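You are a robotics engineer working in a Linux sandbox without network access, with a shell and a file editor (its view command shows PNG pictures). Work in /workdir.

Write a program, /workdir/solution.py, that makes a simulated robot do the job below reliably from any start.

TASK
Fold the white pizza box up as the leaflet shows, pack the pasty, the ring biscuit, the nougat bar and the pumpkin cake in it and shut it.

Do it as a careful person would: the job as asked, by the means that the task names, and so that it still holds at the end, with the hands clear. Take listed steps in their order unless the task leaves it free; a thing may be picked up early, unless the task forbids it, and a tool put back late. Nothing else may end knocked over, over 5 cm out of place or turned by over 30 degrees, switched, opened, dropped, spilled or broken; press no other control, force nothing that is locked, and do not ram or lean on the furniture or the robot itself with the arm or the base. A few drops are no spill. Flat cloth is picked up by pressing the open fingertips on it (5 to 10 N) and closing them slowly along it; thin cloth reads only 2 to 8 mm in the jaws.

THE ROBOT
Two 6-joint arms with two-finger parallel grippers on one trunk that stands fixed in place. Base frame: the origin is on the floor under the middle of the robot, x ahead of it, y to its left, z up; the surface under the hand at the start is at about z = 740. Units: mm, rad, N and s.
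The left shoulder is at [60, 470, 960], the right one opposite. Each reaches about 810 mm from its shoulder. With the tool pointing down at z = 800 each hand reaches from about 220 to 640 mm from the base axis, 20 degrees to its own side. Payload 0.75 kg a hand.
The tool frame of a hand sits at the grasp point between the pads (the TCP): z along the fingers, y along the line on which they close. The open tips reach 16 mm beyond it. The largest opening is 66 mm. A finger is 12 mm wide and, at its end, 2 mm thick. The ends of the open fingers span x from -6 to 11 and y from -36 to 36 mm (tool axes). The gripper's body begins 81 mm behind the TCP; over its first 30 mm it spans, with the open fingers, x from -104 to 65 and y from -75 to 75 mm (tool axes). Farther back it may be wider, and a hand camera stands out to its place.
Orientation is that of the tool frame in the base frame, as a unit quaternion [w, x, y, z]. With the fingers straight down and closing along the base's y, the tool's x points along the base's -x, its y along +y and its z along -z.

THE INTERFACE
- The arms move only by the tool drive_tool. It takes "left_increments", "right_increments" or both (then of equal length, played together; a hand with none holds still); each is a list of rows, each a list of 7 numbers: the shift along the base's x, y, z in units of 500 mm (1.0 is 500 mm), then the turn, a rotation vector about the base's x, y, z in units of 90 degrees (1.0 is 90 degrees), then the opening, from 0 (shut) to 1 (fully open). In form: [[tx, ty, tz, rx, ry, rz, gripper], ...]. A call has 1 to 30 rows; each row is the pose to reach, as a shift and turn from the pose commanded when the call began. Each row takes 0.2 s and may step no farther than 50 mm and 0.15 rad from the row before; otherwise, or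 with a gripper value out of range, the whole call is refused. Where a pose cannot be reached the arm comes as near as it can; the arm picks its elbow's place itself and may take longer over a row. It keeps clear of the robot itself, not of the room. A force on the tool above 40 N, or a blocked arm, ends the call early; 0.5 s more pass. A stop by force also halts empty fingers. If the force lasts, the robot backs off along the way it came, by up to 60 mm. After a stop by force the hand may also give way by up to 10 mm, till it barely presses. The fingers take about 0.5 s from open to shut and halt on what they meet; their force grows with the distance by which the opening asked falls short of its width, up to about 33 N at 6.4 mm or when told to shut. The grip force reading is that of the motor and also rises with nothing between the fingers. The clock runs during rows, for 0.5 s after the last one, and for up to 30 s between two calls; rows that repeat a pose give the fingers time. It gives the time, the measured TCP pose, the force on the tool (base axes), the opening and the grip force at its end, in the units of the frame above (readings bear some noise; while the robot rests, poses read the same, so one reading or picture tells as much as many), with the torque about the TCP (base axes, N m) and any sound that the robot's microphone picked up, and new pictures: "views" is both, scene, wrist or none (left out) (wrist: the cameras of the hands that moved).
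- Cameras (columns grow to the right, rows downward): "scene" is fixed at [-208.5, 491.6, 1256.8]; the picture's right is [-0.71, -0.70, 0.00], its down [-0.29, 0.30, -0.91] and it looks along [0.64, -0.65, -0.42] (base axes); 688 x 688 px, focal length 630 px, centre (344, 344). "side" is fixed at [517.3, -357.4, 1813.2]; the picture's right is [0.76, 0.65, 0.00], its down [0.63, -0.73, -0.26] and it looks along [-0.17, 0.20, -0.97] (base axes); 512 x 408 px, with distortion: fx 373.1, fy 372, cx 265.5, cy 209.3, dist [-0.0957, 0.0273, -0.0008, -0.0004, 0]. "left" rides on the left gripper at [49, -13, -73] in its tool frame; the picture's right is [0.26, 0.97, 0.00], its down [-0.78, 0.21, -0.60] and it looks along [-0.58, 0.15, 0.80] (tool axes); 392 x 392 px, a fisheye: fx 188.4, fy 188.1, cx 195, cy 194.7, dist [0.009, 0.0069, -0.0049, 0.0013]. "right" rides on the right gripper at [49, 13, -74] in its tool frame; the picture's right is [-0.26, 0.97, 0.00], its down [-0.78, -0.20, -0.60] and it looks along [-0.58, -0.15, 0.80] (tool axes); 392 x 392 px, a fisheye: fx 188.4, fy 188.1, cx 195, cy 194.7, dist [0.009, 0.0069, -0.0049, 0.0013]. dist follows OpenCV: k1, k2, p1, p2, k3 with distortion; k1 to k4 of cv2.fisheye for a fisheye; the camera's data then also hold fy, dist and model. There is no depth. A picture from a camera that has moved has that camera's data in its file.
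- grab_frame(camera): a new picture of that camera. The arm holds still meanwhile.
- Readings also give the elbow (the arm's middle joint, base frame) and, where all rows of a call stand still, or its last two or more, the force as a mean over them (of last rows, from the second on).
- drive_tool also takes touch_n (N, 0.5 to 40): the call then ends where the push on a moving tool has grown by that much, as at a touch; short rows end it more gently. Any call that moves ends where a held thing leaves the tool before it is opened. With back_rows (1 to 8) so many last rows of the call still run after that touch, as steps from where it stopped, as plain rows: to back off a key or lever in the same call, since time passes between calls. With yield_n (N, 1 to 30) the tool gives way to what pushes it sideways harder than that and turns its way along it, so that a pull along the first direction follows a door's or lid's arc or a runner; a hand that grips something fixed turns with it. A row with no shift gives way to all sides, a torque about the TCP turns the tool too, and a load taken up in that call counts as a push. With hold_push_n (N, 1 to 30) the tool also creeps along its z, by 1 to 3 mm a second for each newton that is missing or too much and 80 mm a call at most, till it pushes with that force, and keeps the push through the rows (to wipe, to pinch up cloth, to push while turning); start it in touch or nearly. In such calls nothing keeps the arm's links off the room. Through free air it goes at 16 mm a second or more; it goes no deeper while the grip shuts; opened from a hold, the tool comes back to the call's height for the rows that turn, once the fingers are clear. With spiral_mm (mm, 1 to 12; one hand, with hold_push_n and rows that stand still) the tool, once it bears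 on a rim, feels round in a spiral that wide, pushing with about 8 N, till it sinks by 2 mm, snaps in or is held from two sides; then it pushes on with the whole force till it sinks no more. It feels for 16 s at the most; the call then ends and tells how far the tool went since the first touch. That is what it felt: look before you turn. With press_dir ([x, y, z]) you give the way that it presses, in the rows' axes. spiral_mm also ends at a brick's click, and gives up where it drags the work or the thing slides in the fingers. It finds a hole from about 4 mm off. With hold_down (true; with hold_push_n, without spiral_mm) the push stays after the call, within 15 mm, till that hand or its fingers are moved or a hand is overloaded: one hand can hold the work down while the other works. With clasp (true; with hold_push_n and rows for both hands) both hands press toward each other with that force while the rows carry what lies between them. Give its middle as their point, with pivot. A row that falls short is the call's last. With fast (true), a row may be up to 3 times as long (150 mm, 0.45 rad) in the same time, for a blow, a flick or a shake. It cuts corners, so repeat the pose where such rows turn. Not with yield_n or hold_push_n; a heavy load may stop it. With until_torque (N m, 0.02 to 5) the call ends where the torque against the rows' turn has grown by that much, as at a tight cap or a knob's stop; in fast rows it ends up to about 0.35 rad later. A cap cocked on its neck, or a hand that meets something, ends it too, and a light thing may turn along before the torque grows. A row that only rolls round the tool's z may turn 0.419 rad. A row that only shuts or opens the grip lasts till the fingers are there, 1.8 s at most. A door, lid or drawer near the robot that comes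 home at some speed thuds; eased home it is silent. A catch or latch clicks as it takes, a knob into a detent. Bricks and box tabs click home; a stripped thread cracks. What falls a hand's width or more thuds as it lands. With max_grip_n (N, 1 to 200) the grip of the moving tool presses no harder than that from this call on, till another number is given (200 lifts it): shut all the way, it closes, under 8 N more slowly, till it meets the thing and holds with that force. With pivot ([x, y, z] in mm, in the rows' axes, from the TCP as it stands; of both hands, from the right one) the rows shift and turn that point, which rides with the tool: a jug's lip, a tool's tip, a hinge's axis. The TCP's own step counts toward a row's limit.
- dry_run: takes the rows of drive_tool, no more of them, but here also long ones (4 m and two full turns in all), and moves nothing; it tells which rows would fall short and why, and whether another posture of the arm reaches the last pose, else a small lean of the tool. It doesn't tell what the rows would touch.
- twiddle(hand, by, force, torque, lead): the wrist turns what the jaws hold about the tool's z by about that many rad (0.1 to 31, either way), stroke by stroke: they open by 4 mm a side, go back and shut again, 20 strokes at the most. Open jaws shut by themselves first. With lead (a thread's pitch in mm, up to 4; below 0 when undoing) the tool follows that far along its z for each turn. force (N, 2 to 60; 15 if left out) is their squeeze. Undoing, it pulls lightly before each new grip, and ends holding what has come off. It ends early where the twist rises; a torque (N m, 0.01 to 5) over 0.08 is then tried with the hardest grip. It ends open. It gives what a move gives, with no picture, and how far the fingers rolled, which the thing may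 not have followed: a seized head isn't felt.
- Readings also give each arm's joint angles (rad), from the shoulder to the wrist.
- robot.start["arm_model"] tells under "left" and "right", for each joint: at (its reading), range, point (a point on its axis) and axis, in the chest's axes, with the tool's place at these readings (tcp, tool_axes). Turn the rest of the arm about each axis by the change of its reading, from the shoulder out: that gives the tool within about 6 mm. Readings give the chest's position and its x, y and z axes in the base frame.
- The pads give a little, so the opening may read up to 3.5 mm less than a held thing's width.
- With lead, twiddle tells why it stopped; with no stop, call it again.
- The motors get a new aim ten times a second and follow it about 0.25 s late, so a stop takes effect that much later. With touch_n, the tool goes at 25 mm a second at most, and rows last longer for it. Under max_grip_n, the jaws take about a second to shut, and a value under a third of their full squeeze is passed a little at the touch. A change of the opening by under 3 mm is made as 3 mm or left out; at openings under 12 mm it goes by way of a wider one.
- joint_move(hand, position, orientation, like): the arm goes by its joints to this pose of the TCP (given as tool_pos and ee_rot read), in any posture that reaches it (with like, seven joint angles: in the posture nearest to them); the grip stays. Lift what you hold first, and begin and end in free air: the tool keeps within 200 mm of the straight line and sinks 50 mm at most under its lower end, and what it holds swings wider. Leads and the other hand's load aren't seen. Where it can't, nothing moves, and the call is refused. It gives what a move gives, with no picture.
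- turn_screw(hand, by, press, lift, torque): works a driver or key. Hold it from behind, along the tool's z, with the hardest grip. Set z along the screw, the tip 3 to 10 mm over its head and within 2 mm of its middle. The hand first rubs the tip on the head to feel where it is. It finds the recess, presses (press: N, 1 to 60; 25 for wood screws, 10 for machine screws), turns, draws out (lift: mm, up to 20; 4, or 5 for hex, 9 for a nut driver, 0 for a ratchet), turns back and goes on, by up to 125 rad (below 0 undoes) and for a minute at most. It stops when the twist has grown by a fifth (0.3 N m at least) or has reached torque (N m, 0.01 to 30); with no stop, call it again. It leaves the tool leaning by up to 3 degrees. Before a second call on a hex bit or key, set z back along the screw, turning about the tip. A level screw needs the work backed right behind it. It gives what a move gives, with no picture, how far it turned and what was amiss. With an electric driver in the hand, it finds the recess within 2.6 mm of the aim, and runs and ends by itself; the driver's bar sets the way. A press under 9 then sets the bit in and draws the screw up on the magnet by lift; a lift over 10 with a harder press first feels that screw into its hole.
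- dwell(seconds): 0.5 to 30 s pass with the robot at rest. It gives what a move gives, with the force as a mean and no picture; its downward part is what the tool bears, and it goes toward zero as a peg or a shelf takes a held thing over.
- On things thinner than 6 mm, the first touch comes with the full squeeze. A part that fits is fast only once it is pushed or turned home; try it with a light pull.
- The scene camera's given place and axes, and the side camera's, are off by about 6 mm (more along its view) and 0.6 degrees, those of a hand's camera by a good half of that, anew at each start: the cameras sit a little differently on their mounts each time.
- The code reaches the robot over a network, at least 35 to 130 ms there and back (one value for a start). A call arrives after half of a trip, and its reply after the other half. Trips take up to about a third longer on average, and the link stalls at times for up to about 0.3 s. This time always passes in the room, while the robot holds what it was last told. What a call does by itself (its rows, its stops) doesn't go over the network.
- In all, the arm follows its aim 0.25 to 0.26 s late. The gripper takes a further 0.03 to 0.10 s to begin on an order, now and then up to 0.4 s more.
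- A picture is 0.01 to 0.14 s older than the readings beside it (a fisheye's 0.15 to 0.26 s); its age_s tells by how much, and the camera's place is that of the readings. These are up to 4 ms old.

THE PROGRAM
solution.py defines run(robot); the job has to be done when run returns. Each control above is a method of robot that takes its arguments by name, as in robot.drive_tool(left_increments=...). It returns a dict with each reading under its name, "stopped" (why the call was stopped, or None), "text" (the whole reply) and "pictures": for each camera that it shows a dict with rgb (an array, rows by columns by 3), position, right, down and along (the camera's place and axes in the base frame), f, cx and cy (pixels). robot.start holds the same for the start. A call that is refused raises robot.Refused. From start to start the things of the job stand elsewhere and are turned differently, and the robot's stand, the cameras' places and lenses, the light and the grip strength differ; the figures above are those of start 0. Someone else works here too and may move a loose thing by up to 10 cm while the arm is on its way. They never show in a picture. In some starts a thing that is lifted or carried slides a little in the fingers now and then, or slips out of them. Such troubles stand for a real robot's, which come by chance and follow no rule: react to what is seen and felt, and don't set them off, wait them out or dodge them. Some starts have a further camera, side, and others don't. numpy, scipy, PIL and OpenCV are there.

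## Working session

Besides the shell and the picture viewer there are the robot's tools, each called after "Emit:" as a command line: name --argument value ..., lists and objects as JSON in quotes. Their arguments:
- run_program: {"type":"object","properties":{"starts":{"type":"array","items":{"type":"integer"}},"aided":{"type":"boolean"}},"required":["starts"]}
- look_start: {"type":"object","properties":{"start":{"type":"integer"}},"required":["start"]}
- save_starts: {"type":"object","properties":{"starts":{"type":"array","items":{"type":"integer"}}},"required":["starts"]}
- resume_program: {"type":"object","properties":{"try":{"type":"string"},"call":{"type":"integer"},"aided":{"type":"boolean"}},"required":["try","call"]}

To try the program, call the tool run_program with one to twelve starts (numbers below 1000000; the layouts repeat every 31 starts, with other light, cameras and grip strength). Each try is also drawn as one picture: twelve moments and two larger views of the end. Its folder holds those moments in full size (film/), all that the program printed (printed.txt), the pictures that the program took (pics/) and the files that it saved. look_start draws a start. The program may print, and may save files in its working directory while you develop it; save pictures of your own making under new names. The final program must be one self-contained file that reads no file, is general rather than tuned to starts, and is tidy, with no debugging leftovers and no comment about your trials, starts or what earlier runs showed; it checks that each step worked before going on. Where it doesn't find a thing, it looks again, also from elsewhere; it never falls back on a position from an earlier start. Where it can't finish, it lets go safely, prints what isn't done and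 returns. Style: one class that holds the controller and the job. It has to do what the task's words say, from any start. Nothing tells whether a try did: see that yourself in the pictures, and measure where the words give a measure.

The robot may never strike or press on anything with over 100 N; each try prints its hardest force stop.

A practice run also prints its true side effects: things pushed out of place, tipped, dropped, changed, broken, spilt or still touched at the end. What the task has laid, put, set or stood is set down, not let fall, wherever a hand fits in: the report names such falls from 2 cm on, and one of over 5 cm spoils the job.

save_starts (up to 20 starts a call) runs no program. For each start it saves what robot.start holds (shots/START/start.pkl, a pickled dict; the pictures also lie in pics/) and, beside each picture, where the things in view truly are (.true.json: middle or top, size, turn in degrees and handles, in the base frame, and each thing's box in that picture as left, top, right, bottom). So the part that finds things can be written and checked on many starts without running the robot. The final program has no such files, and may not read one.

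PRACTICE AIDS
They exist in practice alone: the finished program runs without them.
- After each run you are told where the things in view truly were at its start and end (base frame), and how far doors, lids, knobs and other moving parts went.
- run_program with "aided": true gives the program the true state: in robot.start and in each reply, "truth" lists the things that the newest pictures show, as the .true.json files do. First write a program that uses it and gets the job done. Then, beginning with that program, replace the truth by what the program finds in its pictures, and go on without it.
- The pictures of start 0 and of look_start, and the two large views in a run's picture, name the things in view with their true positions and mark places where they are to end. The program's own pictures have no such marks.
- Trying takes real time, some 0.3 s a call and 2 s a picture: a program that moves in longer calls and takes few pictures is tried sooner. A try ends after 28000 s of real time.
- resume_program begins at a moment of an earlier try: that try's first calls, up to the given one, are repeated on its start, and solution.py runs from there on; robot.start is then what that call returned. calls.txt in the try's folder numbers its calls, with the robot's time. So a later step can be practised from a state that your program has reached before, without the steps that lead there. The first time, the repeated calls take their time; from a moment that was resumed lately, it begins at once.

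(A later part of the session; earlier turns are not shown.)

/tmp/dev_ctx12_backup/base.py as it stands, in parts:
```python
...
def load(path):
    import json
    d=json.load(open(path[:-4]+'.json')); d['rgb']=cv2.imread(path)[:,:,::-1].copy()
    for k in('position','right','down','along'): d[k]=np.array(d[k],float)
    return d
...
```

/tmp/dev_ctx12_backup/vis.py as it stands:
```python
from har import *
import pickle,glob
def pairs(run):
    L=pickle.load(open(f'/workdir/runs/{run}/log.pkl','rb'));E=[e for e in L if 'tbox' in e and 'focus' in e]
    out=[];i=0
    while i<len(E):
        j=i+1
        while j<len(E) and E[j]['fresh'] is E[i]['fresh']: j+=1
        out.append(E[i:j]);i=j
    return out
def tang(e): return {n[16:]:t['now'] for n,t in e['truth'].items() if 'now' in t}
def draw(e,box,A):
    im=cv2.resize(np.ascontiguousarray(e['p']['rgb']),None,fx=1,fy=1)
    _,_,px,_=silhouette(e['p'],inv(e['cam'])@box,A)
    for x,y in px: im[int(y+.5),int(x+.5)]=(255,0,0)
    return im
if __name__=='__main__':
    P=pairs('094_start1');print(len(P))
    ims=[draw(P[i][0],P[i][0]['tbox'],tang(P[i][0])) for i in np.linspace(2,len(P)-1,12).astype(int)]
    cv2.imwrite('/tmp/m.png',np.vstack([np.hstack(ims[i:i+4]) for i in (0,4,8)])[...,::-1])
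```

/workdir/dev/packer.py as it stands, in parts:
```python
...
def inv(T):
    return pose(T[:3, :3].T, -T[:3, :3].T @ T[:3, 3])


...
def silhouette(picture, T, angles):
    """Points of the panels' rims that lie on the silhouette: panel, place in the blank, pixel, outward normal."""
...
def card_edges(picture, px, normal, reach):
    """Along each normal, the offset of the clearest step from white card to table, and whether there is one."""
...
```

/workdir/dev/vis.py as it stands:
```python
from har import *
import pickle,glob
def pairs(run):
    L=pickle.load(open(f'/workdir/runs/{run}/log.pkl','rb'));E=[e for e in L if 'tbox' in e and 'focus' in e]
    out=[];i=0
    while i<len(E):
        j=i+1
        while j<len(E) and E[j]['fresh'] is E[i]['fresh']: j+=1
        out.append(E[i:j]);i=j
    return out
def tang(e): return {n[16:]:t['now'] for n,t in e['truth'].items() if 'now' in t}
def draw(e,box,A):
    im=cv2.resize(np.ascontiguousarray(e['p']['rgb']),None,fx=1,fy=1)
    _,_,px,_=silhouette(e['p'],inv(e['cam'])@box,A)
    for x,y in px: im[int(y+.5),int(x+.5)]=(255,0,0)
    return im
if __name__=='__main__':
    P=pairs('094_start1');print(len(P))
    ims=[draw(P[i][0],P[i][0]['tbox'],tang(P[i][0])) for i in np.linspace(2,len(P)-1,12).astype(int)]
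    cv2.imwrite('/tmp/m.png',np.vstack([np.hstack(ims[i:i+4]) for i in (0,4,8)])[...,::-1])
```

```bash
cd /workdir; for s in 312 319 320; do echo "=== $s"; grep -vE "slip|^# (Fol(Lef|Rig)(Sid|Fro|Bac)|Sta|Pac)" runs/097_start$s/out.txt | cut -c1-150; done; for s in 310 312; do echo == $s; sed -n '/== shutting/,$p' runs/097_start$s/full.txt | head -24 | cut -c1-170; done
```

```text
=== 312
# cal 55 t134
STOP 86 row 2 (right hand): F at 40 N 
again 86 the right hand was held up
poor 0.43
move [ 303. -191.] 4 [ 380. -172.] -20 left side
move [ 383. -176.] -18 [ 380. -196.] -5 right side
move [ 375. -201.] -5 [ 360. -208.] -15 left side
# PryTopOfFroWalUp 358 t824 F-0 A32 B1
# CreTopOfFroWal 407 t931 F0 A86 B2
# FolFroWalUp 468 t1069 Ls84 Rs83 Lf86 Rf89 F41 A78 B1
TEXT 514 heard: click, click
# RolInnWalOve 517 t1165 Ls89 Rs89 Lf90 Rf90 F90 A84 B95
loc 541 [ 0.7  0.2 -0.3] 0.77 Lb102>71
# PreLefBacEarIn 541 t1218 Ls89 Rs89 Lf90 Rf90 Lb102 Rb82
loc 564 [-1.8  0.2  0.4] 0.74 Rb91>57
# PreRigBacEarIn 564 t1268 Ls89 Rs89 Lf90 Rf90 Lb102 Rb91
move [ 354. -222.] -13 [ 390. -112.] -15 front wall
# FolLefLidWinIn 635 t1435 K-0 L0 Lw96 Rw0 P0
move [ 377. -114.] -16 [ 400. -196.] -0 front wall
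# FolRigLidWinIn 705 t1593 K-0 L0 Lw96 Rw96 P0
poor 0.61
# FolLidFlaIn 760 t1713 K-0 L0 Lw96 Rw96 P60
poor 0.55
loc 804 [-2.1  1.1 -0.3] 0.51 Lb101>91 Rb90>92 Lw96>101 Rw90>97 P57>60 K27>27 L-2>-1
# RaiBacWal 804 t1815 K27 L-2 Lw96 Rw90 P57
poor 0.59
loc 823 [-1.8  1.4  0.1] 0.62 Lb101>87 Rb90>104 Lw96>97 Rw90>97 P57>35 K27>26 L-2>3
move [ 398. -175.] 0 [340. -88.] 10 front wall
poor 0.52
loc 839 [-0.4 -0.6 -0.2] 0.61 Lb101>87 Rb90>96 Lw96>77 Rw90>93 P57>39 K27>43 L-2>6
# BriBoxWitRea 839 t1912 K27 L-2 Lw96 Rw90 P57
# PutTraBac 892 t2033 K27 L-2 Lw96 Rw90 P57
poor 0.59
loc 903 [-0.  -0.8 -0.2] 0.59 Lb101>79 Rb90>96 Lw96>69 Rw90>92 P57>43 K27>42 L-2>8
# ShuLid 946 t2158 K88 L94 Lw96 Rw90 P86
=== 319
# cal 54 t127
move [ 426. -158.] -19 [ 460. -196.] -19 None
move [ 450. -190.] -19 [ 400. -196.] 5 right side
move [ 397. -192.] 5 [ 410. -244.] -10 right side
# PryTopOfFroWalUp 347 t775 F-0 A35 B1
# CreTopOfFroWal 388 t866 F0 A86 B2
# FolFroWalUp 461 t1027 Ls81 Rs80 Lf85 Rf87 F45 A75 B1
move [ 405. -253.] -7 [ 400. -196.] 0 right side
TEXT 517 heard: click, click
# RolInnWalOve 520 t1143 Ls89 Rs89 Lf90 Rf90 F90 A85 B94
# PreLefBacEarIn 541 t1192 Ls89 Rs89 Lf90 Rf90 Lb100 Rb82
loc 562 [-1.1  0.2  0.2] 0.79 Rb91>58
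# PreRigBacEarIn 562 t1238 Ls89 Rs89 Lf90 Rf90 Lb100 Rb91
move [ 400. -196.] -1 [ 430. -244.] 25 front wall
# FolLefLidWinIn 636 t1400 K-0 L0 Lw96 Rw0 P0
# FolRigLidWinIn 698 t1533 K-0 L0 Lw96 Rw93 P0
# FolLidFlaIn 730 t1602 K-0 L0 Lw96 Rw93 P63
move [ 430. -240.] 25 [ 400. -196.] 5 front wall
loc 776 [ 1.8  0.6 -0.2] 0.76 K29>23 L-2>5
# RaiBacWal 776 t1698 K29 L-2 Lw96 Rw90 P61
move [ 400. -197.] 5 [330. -88.] 10 front wall
# BriBoxWitRea 799 t1754 K29 L-2 Lw96 Rw90 P61
# PutTraBac 851 t1864 K29 L-2 Lw96 Rw90 P61
move [331. -86.] 10 [ 400. -196.] 5 front wall
# ShuLid 907 t1987 K89 L93 Lw95 Rw90 P87
=== 320
# cal 55 t130
loc 113 [-4.  -0.4  0.6] 0.77 Rs70>74
move [401. -91.] 5 [ 400. -196.] 5 right side
move [ 379. -199.] 5 [ 400. -244.] -10 left side
# PryTopOfFroWalUp 347 t796 F-0 A36 B1
# CreTopOfFroWal 391 t894 F0 A85 B2
# FolFroWalUp 469 t1059 Ls82 Rs80 Lf85 Rf87 F42 A74 B1
move [ 393. -251.] -8 [ 400. -196.] -0 right side
loc 483 [0.9 4.  0.1] 0.84
TEXT 531 heard: click, click
# RolInnWalOve 534 t1178 Ls89 Rs89 Lf90 Rf90 F90 A85 B94
# PreLefBacEarIn 556 t1228 Ls89 Rs89 Lf90 Rf90 Lb99 Rb82
# PreRigBacEarIn 576 t1273 Ls89 Rs89 Lf90 Rf90 Lb99 Rb92
move [ 396. -196.] -1 [ 400. -256.] 25 front wall
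# FolLefLidWinIn 652 t1438 K-0 L0 Lw98 Rw0 P0
# FolRigLidWinIn 745 t1626 K-0 L0 Lw98 Rw96 P0
# FolLidFlaIn 780 t1698 K-0 L0 Lw98 Rw96 P53
move [ 381. -250.] 23 [ 400. -196.] 5 front wall
# RaiBacWal 825 t1797 K29 L-2 Lw97 Rw90 P53
move [ 398. -195.] 5 [330. -76.] 10 front wall
poor 0.49
loc 854 [-0.7  0.2  0.1] 0.59 Lb98>67 Rb91>103 Lw97>96 Rw90>92 P53>42 K28>21 L-2>6
# BriBoxWitRea 854 t1866 K28 L-2 Lw97 Rw90 P53
# PutTraBac 912 t1993 K28 L-2 Lw97 Rw90 P53
poor 0.50
loc 923 [-0.9  0.1  0.1] 0.60 Lb98>67 Rb91>103 Lw97>96 Rw90>91 P53>35 K28>19 L-2>9
poor 0.50
loc 965 [-0.2 -2.1  0. ] 0.85 Lb89>79 Rb90>86 Lw96>67 Rw90>70 P46>47 K82>85 L58>55
again 965 the lid sprang open
loc 971 [-1.2 -7.1  0.1] 0.95 Lb89>83 Rb90>94 Lw96>63 Rw90>77 P46>45 K82>91 L58>50
loc 1007 [-1.  -1.6  0.2] 0.83 P46>85 K82>85 L58>54
again 1007 the lid sprang open
loc 1013 [-0.4  2.2  0.1] 0.96 Lb89>72 Rb90>94 Lw96>61 Rw90>78 P46>45 K82>81 L58>59
loc 1048 [ 1.6  0.2 -0.3] 0.80 P85>86 K88>86 L94>88
# ShuLid 1048 t2311 K88 L94 Lw96 Rw90 P85
== 310
== shutting the lid
loc 944 [-0.4  1.  -0.3] 0.82
swung [-45.7  -0.7  74.1] [ 0.8 -1.  27.5] g 65.9 0.1 F [-1. -2. -1.] K91 L64 Lw96? Rw90? P54 box [ 398.  -196.7] 5
bent 25 [-16.1  19.5 108.6] [-15.9 -19.7 108.9] g 39.2 0.6 F [-6. 11.  2.] K86 L71 Lw96? Rw90? P88 box [ 398.7 -194. ] 5
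23 [-16.7 -20.5 107.6] [-16.7  18.7 107.2] g 39.2 0.0 F [-1.  5.  3.] K86 L73 Lw96? Rw90? P87 box [ 399. -194.] 5
21 [-14.7  16.8 102.1] [-14.5 -22.4 102.5] g 39.2 0.1 F [1. 3. 3.] K86 L75 Lw96? Rw90? P85 box [ 399. -194.] 5
18 [-12.   17.2  94.6] [-11.8 -22.   94.8] g 39.2 0.3 F [-1.  5.  3.] K86 L77 Lw96? Rw90? P80 box [ 399.  -194.7] 5
16 [-8.7 17.  82.6] [ -8.5 -22.2  82.9] g 39.2 0.5 F [-1.  5.  3.] K86 L81 Lw96? Rw90? P78 box [ 400.  -195.3] 5
13 [-8.4 16.8 82. ] [ -8.2 -22.4  82.3] g 39.2 1.0 F [-3.  8.  8.] K86 L81 Lw96? Rw90? P78 box [ 400.  -195.7] 5
2 [-8.3 19.9 69.3] [ -8.3 -19.3  69.4] g 39.2 0.1 F [-0.  1.  2.] K89 L88 Lw96? Rw90? P44 box [ 401. -195.] 5
left away [26.9 23.  81.9] [ 27.  -16.2  81.8] g 39.2 0.1 F [ 0. -1. -2.] K89 L88 Lw96? Rw90? P42 box [ 401. -195.] 5
pressed [-50.4  -1.8  54.3] [ 6.6 -1.3 21.2] g 65.9 0.0 F [-5. -6. 16.] K91 L87 Lw96? Rw90? P26 box [ 399.7 -190. ] 5
poor 0.59
loc 995 [0.1 0.5 0.3] 0.85 Lb89>75 Rb89>75 Lw95>66 Rw89>74 P48>51 K82>83 L58>57
again 995 the lid sprang open
loc 1001 [-0.6 -5.   0.2] 0.92 Lb89>79 Rb89>79 Lw95>62 Rw89>75 P48>46 K82>87 L58>52
swung [-45.7  -2.8  72.9] [ 0.9 -2.8 26.3] g 65.9 0.0 F [-1. -0.  0.] K89 L67 Lw94? Rw89? P48 box [ 401.  -197.3] 5
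bent 25 [-15.8 -20.5 109.6] [-15.6  19.1 109.4] g 39.6 0.3 F [-6. 10.  2.] K85 L72 Lw94? Rw89? P79 box [ 401.7 -196. ] 5
23 [-14.6 -19.8 103.5] [-14.5  19.4 103.3] g 39.2 0.0 F [1. 3. 3.] K86 L73 Lw94? Rw89? P85 box [ 402.7 -195.7] 5
20 [-13.4  19.3 100.6] [-13.3 -19.9 100.9] g 39.2 0.0 F [-1.  3.  2.] K86 L76 Lw94? Rw89? P77 box [ 403. -196.] 5
18 [-10.8 -20.4  91.9] [-10.8  19.2  91.5] g 39.6 0.4 F [0. 3. 4.] K86 L78 Lw94? Rw89? P75 box [ 403.  -196.3] 5
16 [-8.6 18.9 84.4] [ -8.6 -20.3  84.6] g 39.2 0.1 F [-1.  4.  3.] K86 L80 Lw94? Rw89? P73 box [ 403.  -196.7] 5
12 [-6.6 19.7 76.5] [ -6.5 -19.9  76.8] g 39.6 0.0 F [0. 4. 2.] K87 L83 Lw94? Rw89? P72 box [ 404. -197.] 5
7 [-4.3 19.  64.8] [ -4.1 -20.6  65.1] g 39.6 0.4 F [-0.  4.  4.] K87 L86 Lw94? Rw89? P60 box [ 404.  -197.7] 5
== 312
== shutting the lid
poor 0.59
loc 903 [-0.  -0.8 -0.2] 0.59 Lb101>79 Rb90>96 Lw96>69 Rw90>92 P57>43 K27>42 L-2>8
swung [-43.4   2.7  72.9] [ 3.1  2.7 26.3] g 65.9 0.1 F [ 2. -2.  0.] K91 L64 Lw96 Rw90? P57 box [340.  -87.3] 10
bent 25 [-17.3  17.2 108.1] [-17.1 -22.2 108.3] g 39.4 0.0 F [-3.  8.  3.] K85 L71 Lw96 Rw90? P90 box [340. -88.] 10
23 [-16.7 -21.2 102.9] [-16.6  18.2 102.7] g 39.4 0.0 F [-1.  4.  3.] K86 L72 Lw96 Rw90? P95 box [341. -87.] 10
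21 [-16.   17.2  97.4] [-15.9 -22.2  97.6] g 39.4 0.1 F [-0.  4.  2.] K86 L74 Lw96 Rw90? P100 box [341.3 -87. ] 10
19 [-14.8  17.1  92.1] [-14.7 -22.3  92.3] g 39.4 0.0 F [-0.  2.  1.] K86 L75 Lw96 Rw90? P102 box [341.3 -87. ] 10
18 [-12.6  17.8  87.4] [-12.5 -21.6  87.5] g 39.4 0.1 F [-0.  3.  1.] K86 L76 Lw96 Rw90? P100 box [341.3 -87. ] 10
16 [-12.8  18.1  81.2] [-12.6 -21.3  81.3] g 39.4 0.0 F [0. 3. 2.] K86 L77 Lw96 Rw90? P104 box [341.3 -86.7] 10
14 [-12.4  18.4  76.7] [-12.3 -21.   76.9] g 39.4 0.1 F [0. 2. 1.] K86 L79 Lw96 Rw90? P106 box [341.3 -86.7] 10
12 [-11.7  18.1  71.3] [-11.5 -21.3  71.5] g 39.4 0.0 F [-0.  3.  2.] K86 L80 Lw96 Rw90? P107 box [341.3 -86.7] 10
10 [ -9.5 -19.9  64.3] [-9.5 19.5 64.3] g 39.4 0.0 F [-1.  4.  2.] K87 L82 Lw96 Rw90? P104 box [341.3 -86.7] 10
left away [ 22.7 -17.8  85.7] [22.8 21.6 85.7] g 39.4 0.0 F [ 2. -3. -1.] K87 L83 Lw96 Rw90? P92 box [341.3 -86.7] 10
pressed [-52.6  -1.3  50.2] [ 4.4 -1.6 17.1] g 65.9 0.0 F [ 0. -3. 12.] K91 L91 Lw96 Rw90? P88 box [340.7 -86. ] 10
loc 946 [-0.1  0.1 -0.1] 0.71 P86>86 K88>86 L94>88
# ShuLid 946 t2158 K88 L94 Lw96 Rw90 P86
```

```bash
cd /workdir/dev; cat t20.py | head -50; cat > ov.py <<'E'
"""overlay truth (green) / estimate (red) on logged views: ov.py out RUN:n ..."""
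import sys,pickle
from packer import *
def angs(e): return {n[16:]:t['now'] for n,t in e['truth'].items() if 'now' in t}
def draw(e,z=2,est=True):
    p=dict(e['p']);p['smooth']=cv2.GaussianBlur(np.float32(p['rgb']),(0,0),.7)
    im=cv2.resize(p['rgb'],None,fx=z,fy=z,interpolation=cv2.INTER_CUBIC).copy()
    for box,A,c in [(e['tbox'],angs(e),(0,200,0))]+([(e['est'][0],e['est'][1],(255,0,0))] if est else []):
        _,_,px,nn=silhouette(p,inv(e['cam'])@box,A)
        o,f=card_edges(p,px,nn,4) if len(px) else ([],[])
        for q,ff in zip(px,f): cv2.circle(im,tuple(np.int32((q+.5)*z)),2 if ff else 1,c if ff or c[0] else (0,0,255),-1)
    return im
if __name__=='__main__':
    ims=[]
    for a in sys.argv[2:]:
        r,n=a.split(':');L=[e for e in pickle.load(open(f'/workdir/runs/{r}/log.pkl','rb')) if 'est' in e and e['n']<=int(n)]
        ims+= [draw(e) for e in L if e['est'] is L[-1]['est'] or np.allclose(e['est'][0],L[-1]['est'][0])][:2]
    while len(ims)%2: ims.append(ims[0]*0)
    cv2.imwrite(sys.argv[1],np.vstack([np.hstack(ims[i:i+2]) for i in range(0,len(ims),2)])[...,::-1])
E
python ov.py /tmp/a.png 097_start323:442 097_start334:620; sed -n '/== folding the left lid wing/,/== folding the right lid/p' ../runs/097_start334/full.txt | grep -v landview | cut -c1-150;  sed -n '/== folding the front wall/,/== rolling/p' ../runs/097_start323/full.txt | grep -v landview | cut -c1-150
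```

```text
import sys,os
os.environ['OMP_NUM_THREADS']=os.environ['OPENBLAS_NUM_THREADS']='1'
from vis import *
cv2.setNumThreads(1)
def sm(e,leaf=None):
    p=dict(e['p'],smooth=cv2.GaussianBlur(np.float32(e['p']['rgb']),(0,0),0.7),clear=e['p']['clear'].copy())
    if leaf is not None: blank_out(p,inv(e['cam'])@leaf,LEAFLET_FACE)
    return p,e['cam']
def one(run,verbose=False,nv=2):
    res=[];est={};S=pickle.load(open(f'/workdir/runs/{run}/states.pkl','rb'));leaf=S[min(S)]['leaflet'];lock=False
    for i,P in enumerate(pairs(run)):
        e=P[0];views=[sm(x,leaf) for x in P[:nv]]
        doubt={k:e['doubt'].get(k,3) for k in e['angles']}
        A={k:(v if doubt[k]!=3 else est.get(k,v)) for k,v in e['angles'].items()}
        if tang(e).get('inner wall',0)>80 and tang(e).get('front wall',0)>87:
            for k in PANELS:
                if k in('front wall','wall top','inner wall') or 'side' in k or 'front ear' in k: A[k]=90.;doubt[k]=.5
        if doubt.get('lid',0)>9: A['lid']=0;doubt['lid']=6
        t=time.time();box,new,share=track_box(views,e['box'],A,doubt);t=time.time()-t
        est={k:(new[k] if doubt[k]>3 else A[k]) for k in A}
        T=tang(e);d=inv(e['tbox'])@box
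        r=dict(run=run,i=i,d=[*d[:2,3],heading(d)],share=share,est=est,T=T,doubt=doubt,fresh=e['fresh'],t=t,prior=A,moved=untwist(inv(e['box'])@e['tbox'])[[0,1,5]]*[1,1,57.3]);res.append(r)
        if verbose: show(r)
    return res
def show(r):
    print(r['run'],r['i'],np.round(r['d'],1),f"{r['share']:.2f}",' '.join(f"{SHORT[k]}{'*'*(r['doubt'][k]>9)}{r['T'].get(k,0):.0f}>{v:.0f}" for k,v in r['est'].items() if r['doubt'][k]>9 or abs(v-r['T'].get(k,0))>5))
if __name__=='__main__':
    if len(sys.argv)==2: one(sys.argv[1],True)
    else:
        from multiprocessing import Pool
        R=sum(Pool(2).map(one,sys.argv[1:]),[]);pickle.dump(R,open('/tmp/R.pkl','wb'))
== folding the left lid wing in
loc 567 [ 2.1 -1.4 -0.3] 0.90
move [ 396. -194.] -2 [ 440. -136.] -15 right side
loc 577 [ 1.9 -1.1 -0.4] 0.90
down 18.1 rest 0 [-18.6  -2.7   1.6] [46.2 -2.8 -0.6] g 64.8 0.0 F [10.  1. 14.] K-0 L0 Lw0 Rw1 P0 box [ 438.9 -134.4] -15
close 62.0 [-18.7  -2.6   1.4] [44.2 -2.6 -0.7] g 62.9 8.3 F [10.  1. 14.] K-0 L0 Lw0 Rw1 P0 box [ 438.9 -134.4] -15
roll 12 62.3 [-18.3  -2.7   1.6] [41.8 -2.9 14.2] g 61.4 9.0 F [ 8.  2. 14.] K-0 L0 Lw21 Rw1 P0 box [ 438.9 -134.4] -15
roll 48 53.9 [-14.1  -1.6   2.4] [18.5 -1.4 38.3] g 48.5 0.1 F [ 7.  3. 17.] K-0 L0 Lw9 Rw1 P0 box [ 437.  -134.9] -15
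loc 591 [ 1.9 -0.9 -0.4] 0.89 Lw9>4
down 18.2 rest 4 [-18.1  -2.    1.2] [46.2 -2.9 -1. ] g 64.4 0.1 F [ 8. -0. 13.] K-0 L0 Lw9 Rw1 P0 box [ 435.1 -134.9] -15
close 61.6 [-18.2  -1.8   1.4] [43.2 -2.5 -0.7] g 61.4 7.5 F [10. -0. 14.] K-0 L0 Lw10 Rw1 P0 box [ 435.1 -134.9] -15
STOP 600 row 16 (right hand): slip
roll 48 51.4 [-11.9  -1.5   2.8] [19.2 -1.5 36.9] g 46.2 0.1 F [ 6.  0. 21.] K-0 L0 Lw74 Rw1 P0 box [ 433.7 -134.6] -16
loc 608 [ 2.4 -0.8 -0.3] 0.85 Lw38>41
down 29.1 rest 41 [-29.   -1.9   1.7] [36.  -2.  -0.5] g 65.1 0.3 F [ 7.  2. 10.] K-0 L0 Lw38 Rw1 P0 box [ 431.9 -134.6] -16
swept 18.8 [-27.7  -1.1   2.2] [-14.3  -1.   12.7] g 17.0 0.1 F [ 4.  1. 20.] K-0 L0 Lw145 Rw1 P0 box [ 431.7 -134.6] -16
loc 620 [ 1.9 -0.8 -0.2] 0.81 Lw76>95
# FolLefLidWinIn 620 t1369 K-0 L0 Lw76 Rw1 P0
== folding the right lid wing in
== folding the front wall up
loc 425 [-0.6 -0.9 -0.2] 0.97 Rs82>82
down 10.3 rest 0 [-10.9   1.8   2.3] [54.6  2.2 -0.1] g 65.5 0.1 F [ 7.  9. 15.] Ls84 Rs82 Lf86 Rf87 F0 A86 B1 box [ 411.6 -195.4] 1
close 62.0 [-11.    1.8   2.2] [51.7  2.   0.4] g 62.8 8.9 F [ 7. 10. 16.] Ls84 Rs82 Lf86 Rf87 F0 A93 B1 box [ 411.4 -194.8] 1
roll 12 62.5 [-11.    1.5   2.6] [49.2  1.6 15.5] g 61.6 8.5 F [ 6.  7. 17.] Ls84 Rs82 Lf86 Rf87 F18 A93 B1 box [ 411.2 -195.2] 1
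roll 48 58.2 [-11.6   1.1   3.6] [26.3  1.2 45.1] g 56.2 3.1 F [ 3.  1. 20.] Ls84 Rs82 Lf86 Rf88 F60 A95 B1 box [ 411.  -195.8] 1
loc 442 [-0.  -0.9 -0.1] 0.91 F23>32
down 18.2 rest 32 [-12.6   0.4   2.4] [52.5  0.5 -0. ] g 65.1 0.1 F [ 2.  4. 16.] Ls84 Rs82 Lf86 Rf87 F14 A85 B1 box [ 410.8 -201.8] 1
close 58.2 [-12.8   0.5   2.5] [48.   0.4  0.6] g 60.8 3.7 F [ 7. 10. 16.] Ls84 Rs82 Lf86 Rf87 F15 A85 B1 box [ 410.6 -201.8] 1
roll 29 52.2 [-8.7  0.7  3.4] [36.8  0.6 29.1] g 52.3 5.6 F [ 4.  6. 16.] Ls84 Rs82 Lf86 Rf87 F53 A85 B1 box [ 410.4 -203.8] 1
loc 456 [ 0.2  0.8 -0.2] 0.85 F23>39
# FolFroWalUp 456 t995 Ls84 Rs82 Lf86 Rf87 F23 A85 B1
== rolling the inner wall over
```

View /tmp/a.png

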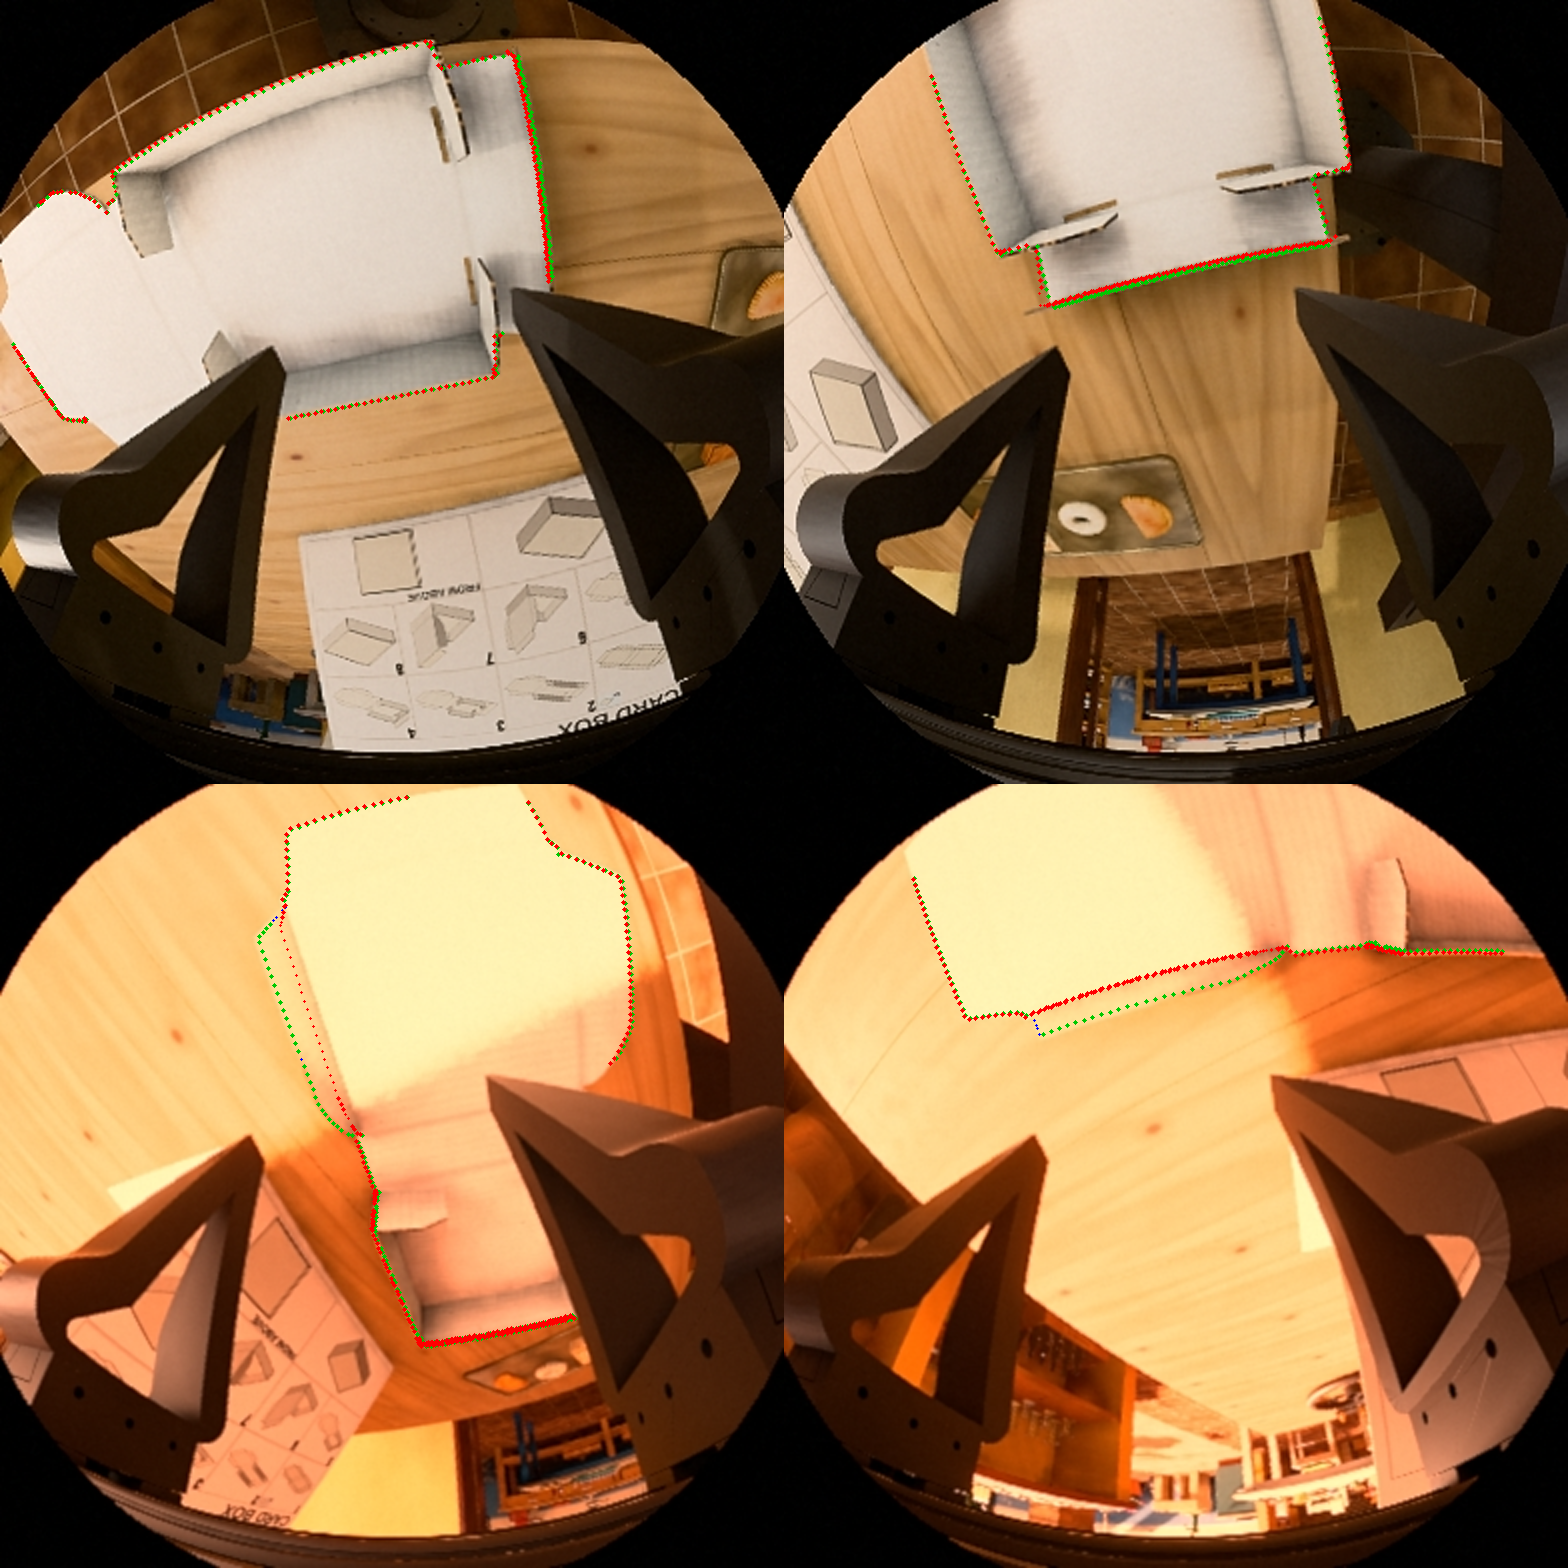

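```bash
cd /workdir/dev; python ov.py /tmp/a.png 097_start313:891 097_start312:903 097_start334:753; python -c "
import cv2;i=cv2.imread('/tmp/a.png');cv2.imwrite('/tmp/a.png',cv2.resize(i,None,fx=.8,fy=.8,interpolation=cv2.INTER_AREA))"
```

```text
(no output)
```

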